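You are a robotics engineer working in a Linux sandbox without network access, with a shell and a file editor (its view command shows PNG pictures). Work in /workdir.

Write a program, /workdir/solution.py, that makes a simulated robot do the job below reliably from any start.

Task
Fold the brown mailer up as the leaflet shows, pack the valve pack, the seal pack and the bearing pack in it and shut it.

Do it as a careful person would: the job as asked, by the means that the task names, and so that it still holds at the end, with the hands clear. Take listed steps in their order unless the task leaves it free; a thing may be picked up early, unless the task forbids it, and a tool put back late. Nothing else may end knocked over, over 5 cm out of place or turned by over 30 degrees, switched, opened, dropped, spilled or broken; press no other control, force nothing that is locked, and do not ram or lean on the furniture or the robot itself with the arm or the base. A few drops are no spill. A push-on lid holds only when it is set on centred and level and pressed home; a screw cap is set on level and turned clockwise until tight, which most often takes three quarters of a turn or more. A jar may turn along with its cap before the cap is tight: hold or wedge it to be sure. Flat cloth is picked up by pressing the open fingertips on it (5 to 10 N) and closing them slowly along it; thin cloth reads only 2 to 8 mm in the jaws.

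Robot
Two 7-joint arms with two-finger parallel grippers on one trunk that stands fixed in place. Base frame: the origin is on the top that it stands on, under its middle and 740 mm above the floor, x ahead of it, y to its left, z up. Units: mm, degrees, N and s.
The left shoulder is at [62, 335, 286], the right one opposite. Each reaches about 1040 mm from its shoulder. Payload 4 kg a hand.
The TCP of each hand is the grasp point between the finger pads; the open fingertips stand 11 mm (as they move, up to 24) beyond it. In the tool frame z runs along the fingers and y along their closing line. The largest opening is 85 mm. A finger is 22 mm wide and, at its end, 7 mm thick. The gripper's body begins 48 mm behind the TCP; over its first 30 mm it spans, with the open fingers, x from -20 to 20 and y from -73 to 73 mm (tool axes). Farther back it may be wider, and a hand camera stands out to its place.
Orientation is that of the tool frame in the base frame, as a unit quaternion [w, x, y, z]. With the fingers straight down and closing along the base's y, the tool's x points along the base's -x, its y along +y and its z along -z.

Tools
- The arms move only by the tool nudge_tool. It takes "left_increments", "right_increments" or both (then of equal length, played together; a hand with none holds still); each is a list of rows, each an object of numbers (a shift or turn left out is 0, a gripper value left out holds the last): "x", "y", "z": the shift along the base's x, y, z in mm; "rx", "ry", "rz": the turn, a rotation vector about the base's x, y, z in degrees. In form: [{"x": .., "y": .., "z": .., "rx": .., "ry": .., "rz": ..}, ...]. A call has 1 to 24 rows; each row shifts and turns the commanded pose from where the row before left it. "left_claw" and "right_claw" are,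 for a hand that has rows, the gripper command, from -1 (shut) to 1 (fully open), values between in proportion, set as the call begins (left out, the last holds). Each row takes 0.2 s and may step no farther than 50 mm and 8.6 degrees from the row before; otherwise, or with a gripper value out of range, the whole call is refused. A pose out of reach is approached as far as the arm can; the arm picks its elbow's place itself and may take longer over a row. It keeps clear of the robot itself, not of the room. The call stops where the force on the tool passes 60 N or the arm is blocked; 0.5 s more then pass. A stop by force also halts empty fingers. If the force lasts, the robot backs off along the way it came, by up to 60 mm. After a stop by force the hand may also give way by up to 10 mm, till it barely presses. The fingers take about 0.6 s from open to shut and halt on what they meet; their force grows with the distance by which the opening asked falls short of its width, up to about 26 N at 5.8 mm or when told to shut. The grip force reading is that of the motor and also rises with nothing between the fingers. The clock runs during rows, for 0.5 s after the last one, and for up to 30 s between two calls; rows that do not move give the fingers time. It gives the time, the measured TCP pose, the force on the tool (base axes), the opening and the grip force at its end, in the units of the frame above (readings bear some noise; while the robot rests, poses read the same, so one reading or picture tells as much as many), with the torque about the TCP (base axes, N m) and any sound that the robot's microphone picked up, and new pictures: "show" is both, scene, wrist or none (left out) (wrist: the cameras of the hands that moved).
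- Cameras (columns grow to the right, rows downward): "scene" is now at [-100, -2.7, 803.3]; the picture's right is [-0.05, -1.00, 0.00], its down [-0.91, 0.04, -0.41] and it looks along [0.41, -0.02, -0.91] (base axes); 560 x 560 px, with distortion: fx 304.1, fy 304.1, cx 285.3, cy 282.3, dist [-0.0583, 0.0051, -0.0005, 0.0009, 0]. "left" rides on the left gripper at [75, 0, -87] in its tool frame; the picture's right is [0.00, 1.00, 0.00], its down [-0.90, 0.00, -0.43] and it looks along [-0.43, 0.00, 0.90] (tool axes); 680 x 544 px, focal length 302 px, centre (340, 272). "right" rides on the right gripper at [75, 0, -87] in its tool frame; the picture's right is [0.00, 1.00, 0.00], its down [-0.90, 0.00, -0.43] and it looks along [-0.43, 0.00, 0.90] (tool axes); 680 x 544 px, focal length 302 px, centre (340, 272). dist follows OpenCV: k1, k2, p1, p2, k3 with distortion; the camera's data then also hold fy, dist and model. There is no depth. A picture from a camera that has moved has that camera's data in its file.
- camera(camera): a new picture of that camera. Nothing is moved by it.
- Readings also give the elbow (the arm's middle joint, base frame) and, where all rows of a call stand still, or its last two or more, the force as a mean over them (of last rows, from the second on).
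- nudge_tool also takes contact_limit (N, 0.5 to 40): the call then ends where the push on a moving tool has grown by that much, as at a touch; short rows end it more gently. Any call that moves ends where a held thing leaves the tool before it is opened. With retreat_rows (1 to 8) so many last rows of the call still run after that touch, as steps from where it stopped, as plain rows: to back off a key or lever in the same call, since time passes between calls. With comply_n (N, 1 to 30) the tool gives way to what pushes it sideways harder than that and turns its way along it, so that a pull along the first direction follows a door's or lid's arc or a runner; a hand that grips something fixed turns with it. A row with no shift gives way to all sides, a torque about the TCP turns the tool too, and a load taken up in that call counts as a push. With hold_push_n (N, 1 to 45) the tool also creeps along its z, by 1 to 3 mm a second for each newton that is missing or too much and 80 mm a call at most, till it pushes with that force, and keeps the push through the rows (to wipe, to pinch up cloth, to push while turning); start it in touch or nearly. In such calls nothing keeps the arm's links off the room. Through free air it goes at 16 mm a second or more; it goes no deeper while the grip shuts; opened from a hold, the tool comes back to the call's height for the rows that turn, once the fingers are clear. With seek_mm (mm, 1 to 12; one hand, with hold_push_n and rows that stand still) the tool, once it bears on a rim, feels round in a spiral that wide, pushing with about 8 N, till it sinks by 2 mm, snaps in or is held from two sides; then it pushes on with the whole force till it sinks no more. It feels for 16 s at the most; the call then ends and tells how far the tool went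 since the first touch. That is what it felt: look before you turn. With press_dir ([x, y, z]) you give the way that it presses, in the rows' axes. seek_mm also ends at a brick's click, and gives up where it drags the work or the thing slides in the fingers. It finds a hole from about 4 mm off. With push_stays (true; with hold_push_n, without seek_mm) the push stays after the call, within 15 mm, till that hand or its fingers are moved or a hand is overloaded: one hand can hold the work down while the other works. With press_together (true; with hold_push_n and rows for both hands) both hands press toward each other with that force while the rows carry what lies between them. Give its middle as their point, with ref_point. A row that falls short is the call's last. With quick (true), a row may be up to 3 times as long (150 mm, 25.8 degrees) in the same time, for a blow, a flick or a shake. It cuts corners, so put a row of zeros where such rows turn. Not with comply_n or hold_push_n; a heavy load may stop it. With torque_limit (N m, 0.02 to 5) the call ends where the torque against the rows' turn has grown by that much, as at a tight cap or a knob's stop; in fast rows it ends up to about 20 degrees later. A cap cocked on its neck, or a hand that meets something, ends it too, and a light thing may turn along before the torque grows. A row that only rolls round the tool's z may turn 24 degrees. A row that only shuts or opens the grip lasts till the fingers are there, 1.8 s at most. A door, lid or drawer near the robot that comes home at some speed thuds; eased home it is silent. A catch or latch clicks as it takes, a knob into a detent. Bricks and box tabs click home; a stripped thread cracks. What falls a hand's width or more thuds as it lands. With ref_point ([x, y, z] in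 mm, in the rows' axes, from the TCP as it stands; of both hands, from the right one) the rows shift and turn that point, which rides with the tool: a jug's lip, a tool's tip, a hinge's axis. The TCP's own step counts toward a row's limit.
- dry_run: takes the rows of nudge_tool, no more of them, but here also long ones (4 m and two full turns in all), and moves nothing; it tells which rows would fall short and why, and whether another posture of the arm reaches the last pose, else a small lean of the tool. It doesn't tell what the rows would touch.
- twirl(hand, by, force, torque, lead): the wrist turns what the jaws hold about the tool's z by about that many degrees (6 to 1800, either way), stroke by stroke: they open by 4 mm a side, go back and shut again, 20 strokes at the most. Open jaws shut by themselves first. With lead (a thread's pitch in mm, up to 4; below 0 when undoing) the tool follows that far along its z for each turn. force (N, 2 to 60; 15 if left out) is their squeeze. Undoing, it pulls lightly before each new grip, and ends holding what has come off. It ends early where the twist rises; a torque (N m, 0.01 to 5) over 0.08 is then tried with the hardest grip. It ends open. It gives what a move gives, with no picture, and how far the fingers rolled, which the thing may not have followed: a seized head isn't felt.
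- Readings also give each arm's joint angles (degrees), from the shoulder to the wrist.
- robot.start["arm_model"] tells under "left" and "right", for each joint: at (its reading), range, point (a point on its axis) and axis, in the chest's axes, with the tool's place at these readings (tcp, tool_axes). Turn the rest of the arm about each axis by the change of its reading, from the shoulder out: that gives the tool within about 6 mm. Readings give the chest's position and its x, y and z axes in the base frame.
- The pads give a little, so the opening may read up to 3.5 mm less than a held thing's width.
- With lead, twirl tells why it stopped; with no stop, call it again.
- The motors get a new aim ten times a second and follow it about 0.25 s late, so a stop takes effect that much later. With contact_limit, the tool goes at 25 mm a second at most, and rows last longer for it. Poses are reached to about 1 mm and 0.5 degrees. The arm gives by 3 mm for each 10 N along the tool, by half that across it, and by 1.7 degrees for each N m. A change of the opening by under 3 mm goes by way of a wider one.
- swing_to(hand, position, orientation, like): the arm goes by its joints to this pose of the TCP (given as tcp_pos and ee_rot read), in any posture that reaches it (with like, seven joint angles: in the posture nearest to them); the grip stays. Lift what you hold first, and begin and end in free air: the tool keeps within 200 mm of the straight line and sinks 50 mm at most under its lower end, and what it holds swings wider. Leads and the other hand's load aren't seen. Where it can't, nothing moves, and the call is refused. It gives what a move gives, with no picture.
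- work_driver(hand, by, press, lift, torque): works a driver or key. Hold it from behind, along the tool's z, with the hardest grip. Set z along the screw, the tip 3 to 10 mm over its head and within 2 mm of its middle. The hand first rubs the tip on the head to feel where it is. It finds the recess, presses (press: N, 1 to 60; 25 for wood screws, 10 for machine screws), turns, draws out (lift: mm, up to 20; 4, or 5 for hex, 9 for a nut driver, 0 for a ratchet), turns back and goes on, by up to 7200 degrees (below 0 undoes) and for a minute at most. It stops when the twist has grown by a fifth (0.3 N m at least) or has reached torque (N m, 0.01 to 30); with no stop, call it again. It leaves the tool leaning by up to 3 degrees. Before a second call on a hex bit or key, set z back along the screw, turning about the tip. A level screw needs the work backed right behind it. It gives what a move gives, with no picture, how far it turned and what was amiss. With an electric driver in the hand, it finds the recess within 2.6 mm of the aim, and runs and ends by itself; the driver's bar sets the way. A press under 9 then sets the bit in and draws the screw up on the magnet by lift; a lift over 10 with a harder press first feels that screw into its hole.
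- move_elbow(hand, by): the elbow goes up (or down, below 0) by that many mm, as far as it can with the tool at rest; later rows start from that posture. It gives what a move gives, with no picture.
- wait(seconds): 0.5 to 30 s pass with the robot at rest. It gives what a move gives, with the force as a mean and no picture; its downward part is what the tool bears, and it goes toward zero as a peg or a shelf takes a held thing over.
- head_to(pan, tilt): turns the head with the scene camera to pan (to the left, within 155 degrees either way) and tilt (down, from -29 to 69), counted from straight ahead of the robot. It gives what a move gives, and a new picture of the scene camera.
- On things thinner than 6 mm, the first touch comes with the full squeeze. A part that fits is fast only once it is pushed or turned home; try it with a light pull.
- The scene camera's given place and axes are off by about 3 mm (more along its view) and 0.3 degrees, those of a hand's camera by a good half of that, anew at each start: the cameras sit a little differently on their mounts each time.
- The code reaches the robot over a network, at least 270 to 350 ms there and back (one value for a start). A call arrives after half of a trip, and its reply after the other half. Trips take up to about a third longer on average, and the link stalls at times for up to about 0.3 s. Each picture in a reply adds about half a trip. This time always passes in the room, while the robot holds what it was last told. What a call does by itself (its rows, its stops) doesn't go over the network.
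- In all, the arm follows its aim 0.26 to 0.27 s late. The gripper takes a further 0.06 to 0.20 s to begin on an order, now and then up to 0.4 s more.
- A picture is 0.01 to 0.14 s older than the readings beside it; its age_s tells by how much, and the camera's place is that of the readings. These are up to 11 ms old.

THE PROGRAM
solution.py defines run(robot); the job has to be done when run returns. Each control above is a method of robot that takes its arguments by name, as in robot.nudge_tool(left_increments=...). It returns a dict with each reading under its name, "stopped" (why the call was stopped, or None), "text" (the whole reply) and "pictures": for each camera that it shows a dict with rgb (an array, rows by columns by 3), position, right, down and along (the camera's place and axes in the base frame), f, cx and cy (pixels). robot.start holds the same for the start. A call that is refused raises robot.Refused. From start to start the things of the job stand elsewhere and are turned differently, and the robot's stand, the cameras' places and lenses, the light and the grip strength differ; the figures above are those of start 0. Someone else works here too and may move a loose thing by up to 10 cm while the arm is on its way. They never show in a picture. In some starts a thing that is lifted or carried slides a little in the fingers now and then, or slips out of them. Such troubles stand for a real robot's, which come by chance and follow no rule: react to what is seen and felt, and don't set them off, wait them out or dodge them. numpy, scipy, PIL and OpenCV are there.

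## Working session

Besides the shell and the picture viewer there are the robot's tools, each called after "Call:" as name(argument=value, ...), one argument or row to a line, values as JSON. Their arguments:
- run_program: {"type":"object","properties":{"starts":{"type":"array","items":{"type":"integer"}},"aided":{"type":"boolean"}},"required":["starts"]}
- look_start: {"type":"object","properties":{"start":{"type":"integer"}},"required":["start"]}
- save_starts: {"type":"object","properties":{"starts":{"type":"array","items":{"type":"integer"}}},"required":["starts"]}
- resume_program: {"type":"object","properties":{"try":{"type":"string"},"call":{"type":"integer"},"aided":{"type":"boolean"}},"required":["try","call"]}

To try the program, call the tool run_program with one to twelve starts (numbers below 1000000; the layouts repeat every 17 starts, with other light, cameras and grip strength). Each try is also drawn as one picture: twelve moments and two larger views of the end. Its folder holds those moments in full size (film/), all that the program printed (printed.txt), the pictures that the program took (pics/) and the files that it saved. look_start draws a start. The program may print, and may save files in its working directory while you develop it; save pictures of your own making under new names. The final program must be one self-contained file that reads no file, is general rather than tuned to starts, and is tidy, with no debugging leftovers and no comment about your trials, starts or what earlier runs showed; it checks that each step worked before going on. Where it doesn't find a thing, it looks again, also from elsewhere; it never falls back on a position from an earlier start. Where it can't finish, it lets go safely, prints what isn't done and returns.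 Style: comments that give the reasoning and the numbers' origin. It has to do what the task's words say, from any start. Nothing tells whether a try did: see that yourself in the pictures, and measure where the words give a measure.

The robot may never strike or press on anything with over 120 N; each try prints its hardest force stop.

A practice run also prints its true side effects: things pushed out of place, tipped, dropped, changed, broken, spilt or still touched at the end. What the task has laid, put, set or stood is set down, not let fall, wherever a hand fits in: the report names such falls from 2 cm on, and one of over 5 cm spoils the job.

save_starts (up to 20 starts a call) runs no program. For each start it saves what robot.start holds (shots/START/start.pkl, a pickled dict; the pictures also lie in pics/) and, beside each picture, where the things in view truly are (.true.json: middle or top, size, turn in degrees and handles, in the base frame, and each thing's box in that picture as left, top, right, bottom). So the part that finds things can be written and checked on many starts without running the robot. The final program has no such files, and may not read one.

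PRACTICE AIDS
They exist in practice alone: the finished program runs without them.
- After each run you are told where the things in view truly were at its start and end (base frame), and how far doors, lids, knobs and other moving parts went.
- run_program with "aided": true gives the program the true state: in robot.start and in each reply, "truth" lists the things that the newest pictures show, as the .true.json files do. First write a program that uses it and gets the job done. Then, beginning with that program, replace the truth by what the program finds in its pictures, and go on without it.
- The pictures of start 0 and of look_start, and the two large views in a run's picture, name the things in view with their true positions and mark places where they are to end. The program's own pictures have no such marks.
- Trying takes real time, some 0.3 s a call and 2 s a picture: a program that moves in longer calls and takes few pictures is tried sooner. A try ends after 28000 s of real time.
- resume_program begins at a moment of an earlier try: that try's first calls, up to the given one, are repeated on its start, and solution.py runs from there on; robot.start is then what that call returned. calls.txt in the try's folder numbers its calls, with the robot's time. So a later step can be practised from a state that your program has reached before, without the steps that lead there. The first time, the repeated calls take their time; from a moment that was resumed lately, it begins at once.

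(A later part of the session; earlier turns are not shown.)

```bash
cd /workdir; cat dev/plans.py
```

```text
# ------------------------------------------------------------------- plans
# Each way of doing a step is a Plan: hand poses in the mailer frame. A step
# offers many, with different leans and rolls of the hand, so that one of them
# suits an arm wherever the mailer lies.
# A way of holding also has the jaws' opening at each pose, the force to press
# with, and the folds that it brings about.

Plan = collections.namedtuple("Plan", "poses opening cost push jaws newtons folds", defaults=(0, 0, None, (), 0, {}))

CAMERAS = (-V, V, U, -U)
GRIP_JAWS = 30.0
# The shut fingers end 22 by 15 mm; 6 mm farther up they are 26 mm thick.
FINGERTIP = np.array([(x, s * y, z) for y, z in ((7.5, 0), (13, -6)) for x in (-PAD_X, PAD_X) for s in (1, -1)])


def lean(out=0, back=0, camera=-V):
    """Tool axes of a hand that points down, its body leaning toward +u (out) and +v (back)."""
    return turn(U, -back) @ turn(V, out) @ frame(-W, camera)


def put(point, axes, part=END):
    """The TCP pose that puts a part of the tool on a point."""
    return np.asarray(point, float) - axes @ part, axes


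def standing(point, axes):
    """The shut fingers with their lowest corner at the point's height."""
    return put(np.asarray(point, float) - (FINGERTIP @ axes.T)[:, 2].min() * W, axes)


def against(box, panel, flat, axes):
    """The shut hand laid on a panel's outer face, its tip at that point of the blank or as near as it gets."""
    normal = -box.panel(panel)[0][:, 2]
    pose = put(box.on(panel, (*flat, 0)) + (FINGERTIP @ axes.T @ -normal).max() * normal, axes)
    face = box.on(panel, PANEL_POINTS[panel]) + HINGE_W * normal
    return shifted(pose, hand_overlap(pose, 0, face, normal) * normal)


def fingers_first(pose, box, panel, within=38):
    """Whether the fingertips, and not the hand's body, bear on the panel."""
    axes, shift = box.panel(panel)
    return (shift - pose[0] - pose[1] @ END) @ axes[:, 2] < within


def backed_off(pose, cloud, way, margin, opening=0):
    """The pose shifted along a way till it is clear of the cloud."""
    while hand_gap(pose, opening, cloud) < margin:
        pose = shifted(pose, 8 * way)
    return pose


def clears(poses, opening, clouds, margin=3.0):
    return all(hand_gap(p, opening, c) > margin for p, c in zip(poses, clouds))


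def above_table(poses, opening, least=7.0):
    return all(hand_corners(p, opening)[:, 2].min() > least for p in poses)


BITE = 8.0


def prising(box, panel, edge, push, axes):
    """A flat panel prised up by its 3 mm edge to 115 degrees, from where it springs back to about 58.

    The second pose just touches the edge. The finger is then aimed a bite into
    it (the arm gives, 1.8 N a mm across the tool and 3.3 along it), so that
    friction carries the edge along its arc."""
    corners = FINGERTIP[:4] @ axes.T
    lead = corners @ (push - 3 * W)
    part = END + FINGERTIP[:4][lead > lead.max() - 0.5].mean(0)
    edge = np.array([*edge, 0.0])
    poses = [put(edge + ahead * push + up * W, axes, part) for ahead, up in ((-7, 13), (0, 1), (-0.5, -0.5), (BITE, -0.5))]
    for angle in (2.5, 6, 11, 18, 26, 35, 45, 56, 67, 79, 91, 103, 115):
        point = box.folded(bent(panel, angle)).on(panel, edge + BITE * (1 - angle / 250) * push)
        poses.append(put(point - 0.5 * W, axes, part))
    return poses + [shifted(poses[-1], 14 * W - 22 * push)]


def holds(states, places):
    """Ways to press the card on the table that stay clear of its raised parts in all these states."""
    cloud = np.vstack([state.points() for state in states])
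    cloud = cloud[cloud[:, 2] > 6]
    plans = []
    for place, (out, back), camera in itertools.product(
            places, [(0, 0), (12, 0), (-12, 0), (0, 12), (0, -12), (22, 0), (-22, 0), (0, 22), (0, -22), (0, -36)], CAMERAS):
        pose = standing((*place, CARD), lean(out, back, camera))
        poses = [shifted(pose, 12 * W), shifted(pose, W)]
        if clears(poses, 0, [cloud] * 2, 2):
            cost = np.hypot(*np.subtract(place, places[0])) / 50 + np.hypot(out, back) / 6
            plans.append(Plan(poses, 0, cost, jaws=(0, 0), newtons=38))
    return plans


def side_folds(s, outer, roll):
    """Of the two creases beside the wall's top, the one next to the inner wall gives first."""
    return {("outer", s): outer, ("top", s): max(roll - 100, 0) * 9 / 8, ("inner", s): min(roll, 100) - max(roll - 100, 0) / 8}


# The four panels with a free edge that are short enough to be prised up:
# (way to the edge, its distance from the floor's middle, places along it).
# The places avoid the front wall's thumb notch and the inner walls' tabs.
ENDS = {"front": (-V, FRONT_V, (30, -30, 65, -65)), "tuck": (V, TUCK_V, (0, 35, -35, 60, -60)),
        ("inner", 1): (U, INNER_U, (0,)), ("inner", -1): (-U, INNER_U, (0,))}


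def bent(panel, angle):
    return side_folds(panel[1], 0, angle) if panel[0] == "inner" else {panel: angle}


def prisings(box, panel):
    """An end panel prised up, the narrow side of the fingers to its edge."""
    way, far, places = ENDS[panel]
    along = np.cross(way, W)
    plans = []
    for at, tilt, camera in itertools.product(places, (0, 15, -15, 28, -28), (way, -way)):
        axes = turn(way, tilt) @ frame(-W, camera)
        poses = prising(box, panel, (far * way + at * along)[:2], -way, axes)
        plans.append(Plan(poses, 0, abs(at) / 20 + abs(tilt) / 6, -way))
    return plans


def grips(states, panel, tilts=(0, 15, -15, 30, -30)):
    """An end panel held between the pads, 33 mm deep, through these states; the first pose is the approach."""
    way, far, places = ENDS[panel]
    along = np.cross(way, W)
    clouds = [state.points(without=[panel]) for state in states]
    plans = []
    for at, tilt, camera in itertools.product(places, tilts, (along, -along)):
        grip = put((far - 33) * way + at * along + HINGE_W * W, turn(W, tilt) @ frame(-way, camera))
        poses = [state.carry(panel, grip) for state in states]
        if clears(poses, 0, clouds) and above_table(poses[:1], GRIP_JAWS, 3):
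            poses = [states[0].local(state.place(pose)) for state, pose in zip(states, poses)]
            plans.append(Plan([drawn(poses[0], 50), *poses], GRIP_JAWS, abs(at) / 20 + abs(tilt) / 6))
    return plans


def wall_pushes(box):
    """The front wall pushed from outside to 141 degrees, from where it springs back to about 80."""
    states = [box.folded({"front": a}) for a in (box.folds["front"], *range(63, 142, 13), 115, 92, 76)]
    plans = []
    for u, out, back, camera in itertools.product((35, -35, 70, -70), (0, 14, -14, 28, -28), (-10, -24), CAMERAS):
        poses = [against(state, "front", (u, -FLOOR_V - 47), lean(out, back, camera)) for state in states]
        if above_table(poses, 0) and fingers_first(poses[0], states[0], "front"):
            poses = [shifted(poses[0], -20 * V), *poses, shifted(poses[-1], -25 * V)]
            plans.append(Plan(poses, 0, abs(out) / 6 + abs(u) / 25 + 2 * abs(camera[0])))
    return plans


def sweeps(box, flap, angles, places, leans):
    """A flap swept round by the shut fingers. Leans are (out, back) at the start and at the end, and their cost."""
    s = flap[1]
    states = [box.folded({flap: a}) for a in angles]
    clouds = [state.points(without=[flap]) for state in states]
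    plans = []
    for (first, last, cost), camera in itertools.product(leans, CAMERAS):
        poses = []
        for state, place, cloud, share in zip(states, places, clouds, np.clip(np.maximum.accumulate(angles) / 110, 0, 1)):
            out, back = np.add(first, share * np.subtract(last, first))
            poses.append(against(state, flap, place, lean(s * out, back, camera)))
            if hand_gap(poses[-1], 0, cloud) < 1 or not fingers_first(poses[-1], state, flap):
                break
        else:
            if above_table(poses, 0):
                plans.append(Plan(poses, 0, cost))
    return plans


def ear_sweeps(box, name, s):
    """An ear swept to 150 degrees, from where it springs back to about 80.

    The finger starts at the ear's end, clear of the lid's wing, and ends low
    down, where it has little leverage on the wall."""
    k = 1 if name == "back ear" else -1
    angles = np.array([box.folds[name, s] - 7, *range(10, 151, 20), 120, 90, 66])
    places = np.column_stack([s * (WALL_U + np.interp(angles, (0, 20, 60), (61, 56, 46))),
                              k * (FLOOR_V + np.interp(angles, (20, 110), (37, 24)))])
    leans = [((out, first), (late, last), abs(out - 15) / 10 + abs(first - last) / 8 + abs(last) / 8)
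             for out, late in [(0, 0), (12, 12), (24, 12), (36, 24)]
             for first, last in [(0, 0), (-12, -12), (-24, -24), (12, 12), (12 * k, 0), (0, -14)]]
    return sweeps(box, (name, s), angles, places, leans)


def wing_sweeps(box, s):
    """A wing of the upright lid swept to 152 degrees; held there, it springs back to nearly a right angle."""
    angles = np.array([box.folds["wing", s] - 16, *range(12, 153, 20), 120, 90, 66])
    leans = [((out, first), (late, last), abs(out - 15) / 10 + abs(first - last) / 12)
             for out, late in [(0, 0), (15, 15), (30, 30), (15, 30), (30, 15)]
             for first, last in [(0, -20), (0, -35), (-12, -25), (-12, -40), (12, -20)]]
    return sweeps(box, ("wing", s), angles, [(s * (LID_U + 41), BACK_V + 90)] * len(angles), leans)


def ear_holds(box, s):
    """Both long walls drawn upright and the box held down, by two fingertips on the top edges of this side's ears.

    The ears stand 5 mm too high for the roll while the walls lean out, and
    friction locks them there. They are also carried inward, so that the press
    falls inside the floor's edge and the box cannot tip."""
    goal = {"front": 93, "back": 93, ("front ear", s): 112, ("back ear", s): 112}
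    plans = []
    for out, camera in itertools.product((0, -10, 10), (U, -U)):
        poses, jaws = [], []
        for share, press in ((0, -13), (0, 5), (0.35, 5), (0.7, 5), (0.95, 5)):
            state = box.folded({n: box.folds[n] + share * (a - box.folds[n]) for n, a in goal.items()})
            front, back = (state.on((n, s), (s * 151, k * 120, HINGE_W)) for n, k in (("front ear", -1), ("back ear", 1)))
            jaws.append(min(back[1] - front[1] - PAD_T, 85))
            tips = (front + back) / 2 + (abs(front - back)[2] / 2 - press) * W
            poses.append(put(tips, lean(s * out, 0, camera), reach(jaws[-1]) * W))
        if clears(poses[:1], jaws[0], [box.points(without=[("front ear", s), ("back ear", s)])], 0):
            plans.append(Plan(poses, jaws[0], abs(out) / 6, jaws=jaws, newtons=11, folds=goal))
    return plans


ROLL_JAWS = (44.0, 30.0, 18.0, 9.3)
SANDWICH_U = 104.85


def rolls(box, s):
    """An inner wall rolled over: the upper finger bends it in, then the jaws close over both walls.

    The hand ends leaning along the wall, so that the edge of its palm can press the wall's top."""
    plans = []
    for first, last in itertools.product((-8, -16, -28), (-36, -40)):
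        def astride(jaws, half, back):
            """Both fingertips on the V of the upright outer wall and the inner wall."""
            leg = (jaws / 2 - 3.15 - HINGE_W * cos(half)) / sin(half) if half else 50
            top = np.array([s * (FLOOR_U - 3.15 * cos(half)), 0, 65.2 + 3.15 * sin(half)])
            axes = turn(V, s * half) @ lean(0, back, -V)
            point = top + (leg * cos(half) - HINGE_W * sin(half)) * lean(s * half)[:, 2]
            return put(point - (8 + 0.8 * (back - first)) * V, axes, reach(jaws) * W)

        wide = ROLL_JAWS[0]
        poses = [shifted(astride(wide, 45, first), (s * u, 0, w)) for u, w in ((117, 23), (82, 28), (52, 31), (34, 28), (20, 21), (8, 11))]
        poses += [astride(wide, half, back) for half, back in zip((45, 38, 32, 27, 24, 22), np.linspace(first, last, 6))]
        poses += [astride(jaws, np.degrees(np.arcsin(max(jaws / 2 - 4.65, 0) / 46)).round(1), last) for jaws in ROLL_JAWS[1:]]
        lid = box.points(without=[n for n in PANELS if n not in ("lid", "tuck", ("wing", s))])
        if clears(poses, wide, [lid] * len(poses)) and above_table(poses, wide, 4):
            plans.append(Plan(poses, wide, abs(first + 8) / 6 + abs(last + 36) / 3))
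    return plans


def tuck_holds(box):
    """The upright lid held by its tuck flap and pressed down, so that the box stays put."""
    return [Plan([*plan.poses, plan.poses[-1]], GRIP_JAWS, plan.cost, jaws=(GRIP_JAWS, GRIP_JAWS, 0), newtons=12)
            for plan in grips([box], "tuck")]


RIM_W, RIM_JAWS = 66.7, 62.0


def rim_holds():
    """The box pressed down by two fingertips on the outer edge of a side wall's top, beside the lid's way."""
    plans = []
    for s, v, out in itertools.product((1, -1), (14, -10), (13, 20)):
        pose = put((s * 102, v, RIM_W + 7 * sin(out)), lean(s * out, 0, s * U), (-PAD_X, 0, reach(RIM_JAWS)))
        plans.append(Plan([shifted(pose, 14 * W), shifted(pose, W)], RIM_JAWS, out / 2 - v / 10, jaws=(RIM_JAWS,) * 2, newtons=32))
    return plans


SHUT_JAWS, TUCK_TOUCH = 42.0, 37.0


def shuttings(box):
    """The lid shut with its corner between the open fingers: one bends the tuck flap in, the other presses the lid.

    The flap has to be past 103 degrees to get behind the front wall; the arm's
    give costs some 12 more. Then the hand rocks back over the second finger."""
    lid, tuck = box.folds["back"] + box.folds["lid"] - 90, box.folds["tuck"]
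    box = box.folded({"back": 90})
    way = [(lid - 8, tuck), *zip(np.linspace(lid + 3, max(lid + 6, 40), 5), np.linspace(tuck + 6, tuck + 18, 5)),
           *((max(a, lid + 6), max(b, tuck + 18)) for a, b in ((45, 87), (49, 105), (53, 120), (62, 120), (70, 120)))]
    half, tips = SHUT_JAWS / 2, reach(SHUT_JAWS)
    plans = []
    for u, out, most, camera in itertools.product((0, 30, -30), (0, 12, -12), (10, -2), (U, -U)):
        poses = []
        for lid, tuck in way:
            state = box.folded({"lid": lid, "tuck": tuck})
            back = 90 - lid - np.degrees(np.arcsin(TUCK_TOUCH * sin(tuck) / SHUT_JAWS))
            axes = turn(U, -min(back, most)) @ lean(out, 0, camera)
            side = np.sign(axes[1, 1])
            ends = np.array([(x, -side * (half + y), tips) for x in (-PAD_X, PAD_X) for y in (0, PAD_T)])
            normal = state.panel("tuck")[0][:, 2]
            depth = ends @ axes.T @ normal
            point = state.on("tuck", (u, LID_V + TUCK_TOUCH, 0)) - (depth.max() - depth[::2].mean()) * normal
            poses.append(put(point, axes, ends[::2].mean(0)))
        for lid, from_corner, back in ((72, 36, -14), (76, 26, 4), (81, 24, 8), (86, 24, 6), (90, 24, 3), (92, 24, 2)):
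            point = box.folded({"lid": lid}).on("lid", (u, LID_V - from_corner, -PAD_X * sin(abs(out))))
            poses.append(put(point, turn(U, -back) @ lean(out, 0, camera), (0, side * half, tips)))
        cost = abs(u) / 20 + abs(out) / 3 + (10 - most) / 6
        plans.append(Plan([shifted(poses[0], 15 * W + 10 * V), *poses], SHUT_JAWS, cost))
    return plans


# ------------------------------------------------------------------- steps
# A Step: the ways of doing it, the ways of holding the mailer meanwhile, and
# the folds that it should leave. A crease that was bent to some angle springs
# back by 0.45 of it and 3 degrees more, and by 8 less after 10 s there.

Step = collections.namedtuple("Step", "plans holds folds")
EARS = [(name, s) for s in (1, -1) for name in ("back ear", "front ear")]


def side_holds(s, states):
    return holds(states, [(-45 * s, -10), (0, -10), (-70 * s, -10), (-45 * s, 20)])


def prising_up(box, panel):
    if panel == "front":
        holding = holds([box.folded({"front": 100})], [(u, v) for v in (35, 52) for u in (30, -30, 70, -70)])
    else:
        holding = side_holds(panel[1], [box.folded(side_folds(panel[1], 90, 135))])
    return Step(prisings(box, panel), holding, bent(panel, 58))


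# Straight stretches of the flat blank's edge on the +u side, each with the way to push it.
EDGES = [((215, 61.7), -V), ((215, -61.7), V), ((WING_U, 210), -U), ((92.5, 283), -U), ((167.3, -96), -U), ((124, -126), V)]


def swung(box, pivot, angle):
    """The mailer turned about one of its points."""
    about = box.to_base((*pivot, 0))
    return box.moved(*(about + turn(W, angle) @ (box.origin - about))[:2], box.yaw + angle)


def swinging(box, pivot, angle):
    """The flat blank turned about a finger that presses it lightly, by another that pushes its edge."""
    states = [swung(box, pivot, a) for a in np.linspace(0, angle, 1 + abs(angle) // 5)]
    plans = []
    for (edge, push), s, tilt, side in itertools.product(EDGES, (1, -1), (0, 18, -18), (1, -1)):
        edge, push = np.array([s * edge[0], edge[1], 0]), push * (s, 1, 1)
        if np.cross(edge - (*pivot, 0), push)[2] * np.sign(angle) > 130:
            pose = standing(edge - PAD_X * push, turn(push, tilt) @ frame(-W, side * push))
            poses = [box.local(state.place(pose)) for state in states]
            clear = states[-1].place(shifted(pose, 15 * W - 8 * push))
            plans.append(Plan([shifted(pose, 15 * W - 8 * push), shifted(pose, -8 * push), *poses, box.local(clear)], 0, abs(tilt) / 6))
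    return Step(plans, [hold._replace(newtons=7) for hold in holds([box], [pivot])], {})


MIDDLE = np.array([0, 70.0, 0])


def towed(box, goal, bow=(0, 0), long_way=False):
    """States on the way to the goal's place: the blank turns about its middle, which follows a bow."""
    spin = wrap(goal.yaw - box.yaw)
    start = np.array([*box.to_base(MIDDLE)[:2], box.yaw])
    way = np.array([*(goal.to_base(MIDDLE)[:2] - start[:2]), spin - 360 * np.sign(spin) * long_way])
    count = max(1, (np.hypot(*way[:2]) + 2 * np.hypot(*bow)) / 25, abs(way[2]) / 5)
    places = [start + t * way + 4 * t * (1 - t) * np.array([*bow, 0]) for t in np.linspace(0, 1, int(np.ceil(count)) + 1)]
    return [box.moved(*((x, y) - turn(W, yaw)[:2] @ MIDDLE), yaw) for x, y, yaw in places]


# The front wall in hand is carried at 80 degrees. Before it is let go it is bent
# to 112 anew, so that it rests at about 58 for the next finger to get behind it.
CARRIED, LEFT_OFF, CARRY_JAWS = 80, (88, 96, 104, 112, 96, 80, 68), 72.0
TIP_UP, TIP_OVER = range(10, 101, 10), (107, 114, 121, 128, 135, 141)
TIP_BACK = (130, 120, 105, 90, 76, 62, 48, 36, 24, 12, 0)


def front_grips(box, states=()):
    """Grips on the front wall: the approach, the carrying pose, the poses of letting go, then those for these states."""
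    carried = [box.folded({"front": a}) for a in (CARRIED, *LEFT_OFF)]
    return [plan._replace(opening=CARRY_JAWS) for plan in grips([*carried, *states], "front")]


def tipping_states(box):
    """The floor tipped over the lid and laid back with the back wall standing.

    The front wall is opened out meanwhile, so that the hand that holds it need hardly turn."""
    angles = [(a, a) for a in (*TIP_UP, *TIP_OVER)] + [(a, max(a, 76)) for a in TIP_BACK]
    return [box.folded({"floor": a, "back": back, "lid": 0, "front": CARRIED - 0.84 * a}) for a, back in angles]


def tipping(box):
    """The back wall carries too much card to be prised up, so the floor is bent up from it instead."""
    states = tipping_states(box)
    holding = holds(states[len(TIP_UP) - 3:len(TIP_UP)], [(u, v) for v in (115, 150) for u in (45, -45, 80, -80)])
    return Step(front_grips(box, states), [hold._replace(newtons=20) for hold in holding], {"back": 72, "lid": -5})


def overfolding(box):
    holding = holds([box.folded({"front": 141})], [(u, v) for v in (15, 30) for u in (45, -45, 75, -75)])
    return Step(wall_pushes(box), holding, {"front": 80})


def ear_folding(box, ear):
    return Step(ear_sweeps(box, *ear), side_holds(ear[1], [box.folded({ear: a}) for a in (120, 150)]), {ear: 80})


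ROLL_LEFT = 18


def outer_lifting(box, s):
    """The outer wall lifted by the inner one, which hangs on it."""
    roll = box.folds["top", s] + box.folds["inner", s]
    states = [box.folded(side_folds(s, a, np.interp(a, (45, 96), (roll, ROLL_LEFT)))) for a in (*range(8, 97, 8), 80, 65, 50)]
    return Step(grips([box, *states], ("inner", s)), side_holds(s, [box.folded(side_folds(s, 90, 135))]), side_folds(s, 50, 48))


def rolling(box, s):
    """The first side that is rolled locks both long walls upright; till then the other hand keeps them so."""
    if box.folds["top", -s] < 75:
        holding = ear_holds(box, -s)
    else:
        holding = side_holds(s, [box.folded(side_folds(s, 90, a)) for a in (90, 135)])
    locked = dict.fromkeys(["front", "back", *EARS], 90)
    return Step(rolls(box.folded({"back": 92}), s), holding, locked | side_folds(s, 90, 180))


def wing_folding(box, s):
    return Step(wing_sweeps(box, s), tuck_holds(box), {("wing", s): 86})


def tuck_folding(box):
    """The hand that bends the tuck flap draws the lid back meanwhile, to have room to turn."""
    tucks, lids = (*range(10, 111, 10), 90, 70, 55), (*np.linspace(-2, -22, 11), -18, -14, -10)
    states = [box.folded({"tuck": max(tuck, box.folds["tuck"]), "lid": lid}) for tuck, lid in zip(tucks, lids)]
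    return Step(grips([box, *states], "tuck", (0, 20, -20, 40, -40, 55, -55)), rim_holds(), {"tuck": 55, "lid": -5})


def shutting(box):
    return Step(shuttings(box), rim_holds(), {"back": 87, "lid": 94, "tuck": 86})


def rehearsal():
    """The steps that are done at the work place, each with the mailer as it should be before it."""
    box = Mailer(0, 0, 0, {"front": 58, "back": 72, "lid": -5})
    for step, *part in [(overfolding,), *((ear_folding, ear) for ear in EARS),
                        (prising_up, ("inner", 1)), (outer_lifting, 1), (prising_up, ("inner", -1)), (outer_lifting, -1),
                        (rolling, 1), (rolling, -1), (wing_folding, 1), (wing_folding, -1), (tuck_folding,), (shutting,)]:
        step = step(box, *part)
        yield box, step
        box = box.folded(step.folds)


# ------------------------------------------------------- moving the packs
# Pack frame: origin under its middle, x along it, z up.

# Place along the box and the hand's lean there. The knuckles are wider than the
# room beside the side walls, so the outer two packs are set down on their inner
# edge; the narrowest goes between them last.
BERTHS = {"valve pack": (-58, 20), "seal pack": (57, -20), "bearing pack": (-1, 0)}


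def berth(box, name, width):
    """The pose of a pack as it touches the box's floor."""
    u, tilt = BERTHS[name]
    edge = np.sign(tilt) * width / 2 * U
    return box.place((edge - turn(V, tilt) @ edge + (u, -3, CARD), turn(V, tilt) @ turn(W, 90)))


def stowed(pack, box):
    """Whether a pack lies in the box, clear of where the wings and the tuck flap go down."""
    u, v, _ = box.from_base(pack.corners()).T
    return abs(u).max() < 90 and -54 < v.min() and v.max() < 70


def grasps(pack):
    """Ways to grip a pack across its width, or lengthwise if it is short, as poses in its own frame."""
    length, width, height = pack.size
    plans = []
    for (across, spin), tilt, camera in itertools.product(((width, 0), (length, 90)), (0, 15, -15, 30, -30, 45, -45), (U, -U)):
        axes = turn(W, spin) @ turn(V, tilt) @ frame(-W, camera)
        pose = put((0, 0, max(height - 11, 1 + PAD_X * sin(abs(tilt)))), axes, reach(across) * W)
        if across < 65:
            plans.append(Plan([pose], min(across + 26, 85), abs(tilt) / 3 + spin / 30, jaws=(across,)))
    return plans


def within(outer, pose):
    """A pose that is given in the frame of another, in the base frame."""
    return outer[0] + outer[1] @ pose[0], outer[1] @ pose[1]
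```

```bash
cd /workdir; cat dev/job.py
```

```text
# ----------------------------------------------------------------- the job

def split(items, *lengths):
    cuts = np.cumsum(lengths).tolist()
    return [items[a:b] for a, b in zip((0, *cuts), (*cuts, None))]


def bent_apart(one, other, panels):
    """How far these panels' corners lie from where they are in the other state, in the mailer frame."""
    return max((np.linalg.norm(one.on(name, PANEL_POINTS[name]) - other.on(name, PANEL_POINTS[name]), axis=1).max()
                for name in panels), default=0)


# The front wall can be gripped from 40 degrees on; the back wall counts as raised from 55.
RAISED = {"front": 40, "back": 55}


class Job:
    def __init__(self, robot):
        self.rig = Rig(robot)
        self.scene = Scene(self.rig)
        self.chooser = self.hold = self.taken = self.before = self.set_at = None

    # -- what all steps share

    def holds_so(self, hand, hold):
        return hand in self.rig.pressing and max(gap(self.hold.poses[-1], hold.poses[-1])) < 0.5

    def approach(self, step):
        """Bring one hand to the start of the best plan that it can get to, and the other over the place to hold."""
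        rig, box = self.rig, self.scene.box
        for way in self.chooser.pairings(step, box, self.holds_so)[:8]:
            helper = OTHER[way.hand]
            goals = {way.hand: box.place(way.plan.poses[0])}
            if not self.holds_so(helper, way.hold):
                goals[helper] = box.place(way.hold.poses[0])
            self.let_go(goals)
            if rig.go(goals, self.scene.cloud(), {way.hand: way.plan.opening, helper: way.hold.opening}):
                return way
        raise Trouble("the arms find no way to work together")

    def hold_down(self, hand, hold):
        rig, box = self.rig, self.scene.box
        for pose, jaws in zip(hold.poses[1:], hold.jaws[1:]):
            rig.stroke(hand, [box.place(pose)], jaws, step=15)
        if hold.opening == GRIP_JAWS:
            self.check_card(hand)
        rig.press(hand, hold.newtons)
        self.hold = hold
        self.scene.expect(hold.folds, MOVED / 2)

    def begin(self, make, *part):
        """Get ready for a step; gives the working hand, its plan and its path.

        The step is planned anew if a look from close by shows the mailer to lie otherwise."""
        scene = self.scene
        for _ in range(3):
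            planned = scene.box
            step = make(planned, *part)
            way = self.approach(step)
            if apart(planned, scene.look()) < 12 and bent_apart(planned, scene.box, step.folds) < 6:
                break
        if OTHER[way.hand] not in self.rig.pressing:
            self.hold_down(OTHER[way.hand], way.hold)
            scene.look()
        self.before = scene.box
        scene.expect(step.folds)
        return way.hand, way.plan, [scene.box.place(pose) for pose in way.plan.poses]

    def check_card(self, hand):
        """Card reads about 3 mm in the jaws."""
        self.rig.gripping.add(hand)
        if not 1 < self.rig.width(hand) < 6:
            raise Slip("the fingers missed the card")

    def take(self, hand, pose):
        self.rig.stroke(hand, [pose], step=25)
        self.rig.move(hand, [pose], 0)
        self.check_card(hand)

    def let_go(self, hands=HANDS):
        rig = self.rig
        for hand in rig.gripping & set(hands):
            rig.gripping.discard(hand)
            at = rig.pose(hand)
            rig.move(hand, [at] * 2 + [drawn(at, 45)], GRIP_JAWS + 8)

    def attempt(self, action, *part):
        """Do an action, as far as it goes, and look what came of it."""
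        with contextlib.suppress(Slip):
            action(*part)
            return self.scene.look()
        self.let_go()
        return self.scene.look()

    def insist(self, panel, aim, least, action, *part):
        """Repeat an action till the panel rests at the aim; in the end the least will do."""
        for _ in range(3):
            if self.attempt(action, *part).folds[panel] >= aim:
                return
        if self.scene.box.folds[panel] < least:
            raise Trouble("a panel does not stay folded")

    # -- front and back walls

    def raise_long_walls(self):
        scene = self.scene
        scene.survey()
        self.chooser = Chooser(self.rig, scene.room)
        work, tip = self.chooser.places(scene.box)
        self.clear_way(work, tip)
        for _ in range(10):
            box = scene.box
            tipped = box.folds["back"] > RAISED["back"]
            if tipped and apart(box, work) < 20:
                return self.insist("front", 72, 62, self.overfold)
            if box.folds["front"] > RAISED["front"]:
                self.attempt(self.haul, None if tipped else tip, work)
            elif tipped or box.folds["front"] or self.chooser.direct_way(box, tip):
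                self.attempt(self.prise, "front")
            else:
                self.attempt(self.swing, tip)
        raise Trouble("the long walls do not come up")

    def swing(self, goal):
        found = self.chooser.swing(self.scene.box, goal)
        if not found:
            raise Trouble("there is no room to work on the mailer")
        pivot, angle, _ = found
        hand, _, path = self.begin(swinging, pivot, angle)
        self.scene.box = swung(self.scene.box, pivot, angle)
        self.rig.stroke(hand, path[1:], step=22)

    def prise(self, panel):
        """The finger feels for the edge 1 mm over the table, where no friction is felt, and the path moves with it."""
        rig = self.rig
        hand, plan, (_, touch, *path) = self.begin(prising_up, panel)
        push, late = self.scene.box.axes @ plan.push, 0
        rig.stroke(hand, [shifted(touch, -6 * push)])
        rig.settle(hand)
        if self.before.folds[panel] < 6:
            if not rig.move(hand, [shifted(touch, mm * push) for mm in (-5, 6)], contact_limit=3, step=2):
                raise Slip("no edge was felt")
            late = np.clip((rig.pose(hand)[0] - touch[0]) @ push, -5, 5)
        path = [shifted(pose, late * push) for pose in path]
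        rig.stroke(hand, [path[0], path[0], path[1], path[1]])
        rig.stroke(hand, path[1:-1])
        rig.stroke(hand, path[-1:])

    def haul(self, tip, work):
        """With the front wall in hand: to the tipping place, the floor tipped, on to the work place; as far as one grip serves."""
        rig, scene, chooser = self.rig, self.scene, self.chooser
        planned = scene.box
        for tow in chooser.hauls(planned, tip, work):
            hand, poses = tow.grip.hand, tow.grip.plan.poses
            if rig.go({hand: planned.place(poses[0]), OTHER[hand]: tow.aside}, scene.cloud(), {hand: CARRY_JAWS}):
                break
        else:
            raise Trouble("no arm can move the mailer")
        if apart(planned, scene.look()) > 12:
            return
        scene.expect({"front": CARRIED})
        self.take(hand, scene.box.place(poses[1]))
        self.drag(tow)
        if tow.grip.hold:
            self.tip_floor(tow.grip)
            tow = chooser.tow(scene.box, work, [tow.grip])
            if tow and rig.go({OTHER[hand]: tow.aside}, scene.cloud()):
                self.drag(tow)
        _, bending, easing, _ = split(self.in_hand(hand, poses), 2, 4, 3)
        scene.expect({"front": 58})
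        rig.stroke(hand, bending, rest=8)
        rig.stroke(hand, easing)
        self.let_go()

    def in_hand(self, hand, poses):
        """The path of a grip on the front wall, shifted to where the hand has it now."""
        path = [self.scene.box.place(pose) for pose in poses]
        return [shifted(pose, (self.rig.aim[hand][0] - path[1][0]) * (1, 1, 0)) for pose in path]

    def drag(self, tow):
        """The wall is lifted by 1 mm on the way, which eases the friction."""
        path = [state.place(tow.grip.plan.poses[1]) for state in tow.way]
        self.scene.box = self.scene.box.moved(tow.way[-1].x, tow.way[-1].y, tow.way[-1].yaw)
        self.rig.stroke(tow.grip.hand, [shifted(pose, W) for pose in path[1:]] + path[-1:], step=25)

    def tip_floor(self, grip):
        """The other hand holds the back wall flat till the floor stands upright.

        From there the floor itself pins the crease to the table, as a strut
        with 14 N, and can go on to 141 degrees."""
        rig, scene, hand, helper = self.rig, self.scene, grip.hand, OTHER[grip.hand]
        if not rig.go({helper: scene.look().place(grip.hold.poses[0])}, scene.cloud(), {helper: 0}):
            raise Slip("the other hand cannot get to the lid")
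        box = scene.look()
        self.hold_down(helper, grip.hold)
        _, up, over, back = split(self.in_hand(hand, grip.plan.poses), 2 + len(LEFT_OFF), len(TIP_UP), len(TIP_OVER))
        scene.expect(self.chooser.tipping.folds)
        rig.stroke(hand, up + [shifted(up[-1], -3.5 * W)], rest=2)
        sink = 3.5 + np.clip((14 - rig.force(hand)[2]) / 3.3, -2, 3)
        rig.stroke(hand, [shifted(up[-1], -sink * W)])
        upright = tipping_states(box)[len(TIP_UP) - 1]
        asides = rig.asides(helper, rig.survey(hand, stack(over + back), 0)[1])
        if not any(rig.go({helper: aside}, upright.to_base(upright.points())) for aside in asides):
            rig.stroke(hand, up[::-1] + back[-1:])
            raise Slip("the other hand cannot leave the lid")
        rig.stroke(hand, [shifted(pose, -sink * share * W) for pose, share in zip(over, (1, 0.8, 0.5, 0, 0, 0))], rest=18)
        rig.stroke(hand, back)
        scene.expect({"front": CARRIED}, LOCKED * 2)
        scene.look()

    def overfold(self):
        hand, _, path = self.begin(overfolding)
        self.rig.stroke(hand, path[1:-4], rest=12)
        self.rig.stroke(hand, path[-4:])

    # -- ears and side walls

    def fold_ears(self):
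        for ear in EARS:
            self.insist(ear, 70, 58, self.fold_ear, ear)

    def fold_ear(self, ear):
        hand, _, path = self.begin(ear_folding, ear)
        self.rig.stroke(hand, path[1:-3], rest=3)
        self.rig.stroke(hand, path[-3:])

    def raise_outer_walls(self):
        for s in (1, -1):
            self.insist(("inner", s), 42, 32, self.prise, ("inner", s))
            self.insist(("outer", s), 38, 28, self.bend, outer_lifting, s)

    def bend(self, make, *part):
        """Grip an end panel, take it round, wait a moment and ease it back."""
        hand, _, path = self.begin(make, *part)
        self.take(hand, path[1])
        self.rig.stroke(hand, path[2:-3], rest=3)
        self.rig.stroke(hand, path[-3:])
        self.let_go([hand])

    def roll_inner_walls(self):
        for s in (1, -1):
            self.insist(("top", s), 80, 80, self.roll, s)

    def roll(self, s):
        """Only a full pinch brings the tabs over their slots, but it also jams them: the jaws ease while the palm presses."""
        rig, scene = self.rig, self.scene
        hand, _, path = self.begin(rolling, s)
        locked, scene.box = scene.box, self.before
        if min(self.before.folds["front"], self.before.folds["back"]) < 80:
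            rig.stroke(OTHER[hand], [shifted(rig.pose(OTHER[hand]), 15 * W)])
            raise Slip("the long walls were not drawn upright")
        scene.expect(side_folds(s, 55, 75))
        _, bending, closing, pinching = split(path, 1, 6, 5)
        clicks = 0
        try:
            rig.stroke(hand, bending, step=20)
            rig.stroke(hand, closing)
            for pose, jaws in zip(pinching, (*ROLL_JAWS[1:-1], 0)):
                rig.stroke(hand, [pose] * 2, jaws)
            for jaws in (0, 6, 9.5) * 2:
                rig.move(hand, [rig.aim[hand]], jaws, rest=6, hold_push_n=45, press_dir=[0, 0, -1])
                clicks += rig.reply["text"].count("click")
                if clicks >= 2:
                    scene.expect({name: locked.folds[name] for name in ("front", "back", *EARS)}, 3)
                    scene.expect(side_folds(s, 90, 180) | {ear: 90 for ear in EARS if ear[1] == s}, LOCKED)
                    break
        finally:
            at = rig.pose(hand)
            rig.move(hand, [shifted(at, 4 * W)] * 2 + [shifted(at, 80 * W - 12 * locked.axes[:, 1])], 25 if clicks >= 2 else 50)

    # -- packs

    def clear_way(self, work, tip):
        """Set packs aside that the card would sweep along, or that lie where the hands will work."""
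        scene = self.scene
        box = scene.box
        way = self.chooser.direct_way(box, tip) or (self.chooser.swing(box, tip) or [[]])[-1]
        self.taken = swept_by([box, *way, *towed(tip, work)], 12) | swept_by([work.folded({"back": 90})], 40)
        for name, pack in list(scene.packs.items()):
            if read(self.taken, pack.points()).any():
                with contextlib.suppress(Trouble):
                    self.carry(name, self.spare_places)
                if name not in scene.packs:
                    scene.search(name)
        scene.look()

    def spare_places(self, name):
        others = [cv2.convexHull(pack.corners(15)[:, :2].astype(np.float32))[:, 0] for n, pack in self.scene.packs.items() if n != name]
        return self.chooser.spare_places(self.scene.packs[name], self.taken | painted(others))

    def berths(self, name):
        return [berth(self.scene.box, name, self.scene.packs[name].size[1])]

    def pack_all(self):
        for name in BERTHS:
            self.pack(name)

    def pack(self, name):
        """A pack that no arm can both grip and set in its berth is first moved to where it can be gripped upright."""
        scene = self.scene
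        for _ in range(7):
            if name not in scene.packs and not scene.search(name):
                raise Trouble(f"the {name} is not in sight")
            if stowed(scene.packs[name], scene.box):
                del scene.packs[name]
                return
            direct = self.chooser.carries(scene.packs[name], self.berths(name), scene.box)
            with contextlib.suppress(Slip):
                self.carry(name, self.berths if direct else self.spare_places)
        raise Trouble(f"the {name} could not be brought into the box")

    def reach_over(self, name, targets):
        """Hover over a pack and see it from there; gives the hand, its grasp and the target."""
        rig, scene = self.rig, self.scene
        for _ in range(4):
            pack = scene.packs[name]
            for hand, grasp, target in self.chooser.carries(pack, targets(name), scene.box)[:8]:
                over, above = (shifted(within(pose, grasp.poses[0]), HOVER * W) for pose in (pack.pose(), target))
                aside = rig.parked(OTHER[hand], rig.survey(hand, stack([over, above]), grasp.opening)[1])
                if aside and rig.go({hand: over, OTHER[hand]: aside}, scene.cloud(), {hand: grasp.opening}):
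                    break
            else:
                raise Trouble(f"no arm can move the {name}")
            seen = scene.search(name, pack)
            if not seen:
                break
            # A pack looks the same from both ends.
            spin = wrap(2 * (seen.yaw - pack.yaw)) / 2
            scene.packs[name] = seen._replace(yaw=pack.yaw + spin)
            if seen.size == pack.size and abs(spin) < 15 and np.linalg.norm(within(seen.pose(), grasp.poses[0])[0] - rig.pose(hand)[0] + HOVER * W) < 25:
                return hand, grasp, target
        raise Slip(f"the {name} was lost from sight")

    def carry(self, name, targets):
        rig, scene = self.rig, self.scene
        hand, grasp, target = self.reach_over(name, targets)
        pack = scene.packs.pop(name)
        take = within(pack.pose(), grasp.poses[0])

        def check():
            if abs(rig.width(hand) - grasp.jaws[0]) > 8:
                raise Slip(f"the {name} is not in the hand")

        try:
            rig.stroke(hand, [shifted(take, 28 * W)], step=30)
            rig.stroke(hand, [take], step=5, contact_limit=6)
            rig.move(hand, [take] * 2, 0)
            rig.gripping.add(hand)
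            rig.laden.add(hand)
            check()
            rig.stroke(hand, [shifted(take, HOVER * W)], step=30)
            check()
            if not rig.go({hand: shifted(within(target, grasp.poses[0]), HOVER * W)}, scene.cloud()):
                target = pack.pose()
            elif targets == self.berths:
                berth_in_box = scene.box.local(target)
                target = scene.look().place(berth_in_box)
            down = within(target, grasp.poses[0])
            rig.stroke(hand, [shifted(down, 68 * W)])
            check()
        finally:
            self.set_down(hand, grasp.jaws[0])
        # Where it was set down as planned, it need not be looked for.
        if self.set_at is not None and abs(self.set_at - down[0][2]) < 22:
            (x, y, _), axes = target
            scene.packs[name] = pack._replace(x=x, y=y, yaw=np.degrees(np.arctan2(axes[1, 0], axes[0, 0])))

    def set_down(self, hand, width):
        """Lower what the hand holds till it bears on something, open a little and rise."""
        rig = self.rig
        self.set_at = None
        if hand in rig.laden and rig.width(hand) > 12:
            rig.move(hand, [shifted(rig.aim[hand], -(rig.point(hand, reach(width) * W)[2] - 2) * W)], step=5, contact_limit=3)
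            self.set_at = rig.pose(hand)[0][2] if rig.width(hand) > 12 else None
        rig.gripping.discard(hand)
        rig.laden.discard(hand)
        at = rig.pose(hand)
        rig.move(hand, [at] * 2 + [shifted(drawn(at, 25), 60 * W)], width + 10)

    # -- the lid

    def fold_flaps(self):
        for s in (1, -1):
            self.insist(("wing", s), 81, 72, self.fold_wing, s)
        self.insist("tuck", 45, 35, self.bend, tuck_folding)

    def fold_wing(self, s):
        """The finger goes on till the crease resists, and waits there while the card creeps."""
        rig = self.rig
        hand, _, path = self.begin(wing_folding, s)
        rig.stroke(hand, path[1:-3])
        rig.move(hand, [shifted(path[-4], -10 * self.before.axes @ self.before.panel("lid")[0][:, 2])], step=2, contact_limit=3.5)
        rig.wait(10)
        rig.stroke(hand, path[-3:])

    def shut_lid(self):
        for _ in range(3):
            box = self.attempt(self.shut)
            if box.folds["back"] + box.folds["lid"] > 174:
                return
        raise Trouble("the lid does not stay shut")

    def shut(self):
        rig, scene = self.rig, self.scene
        hand, _, path = self.begin(shutting)
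        lowering, bending, entering, closing = split(path, 7, 3, 2)
        try:
            rig.stroke(hand, lowering, step=15)
            rig.stroke(hand, bending, step=15)
            rig.stroke(hand, entering, contact_limit=8)
            rig.stroke(hand, closing, step=15, rest=5)
        except Slip:
            scene.expect({"lid": 35, "tuck": 65})
            raise
        finally:
            rig.move(hand, [shifted(rig.pose(hand), 60 * W)], step=12)

    def finish(self):
        self.let_go()
        if self.scene.box:
            with contextlib.suppress(Slip):
                self.scene.park()


STAGES = [("raise the front and back walls", Job.raise_long_walls), ("fold the ears in", Job.fold_ears),
          ("raise the outer walls", Job.raise_outer_walls), ("roll the inner walls into their slots", Job.roll_inner_walls),
          ("pack the three packs", Job.pack_all), ("fold the lid's wings and tuck flap", Job.fold_flaps),
          ("shut the lid", Job.shut_lid)]


def run(robot):
    job = Job(robot)
    for k, (_, stage) in enumerate(STAGES):
        try:
            stage(job)
        except (Trouble, robot.Refused) as why:
            print(f"Stopped: {why}. Not done: " + "; ".join(name for name, _ in STAGES[k:]) + ".")
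            break
    job.finish()
```

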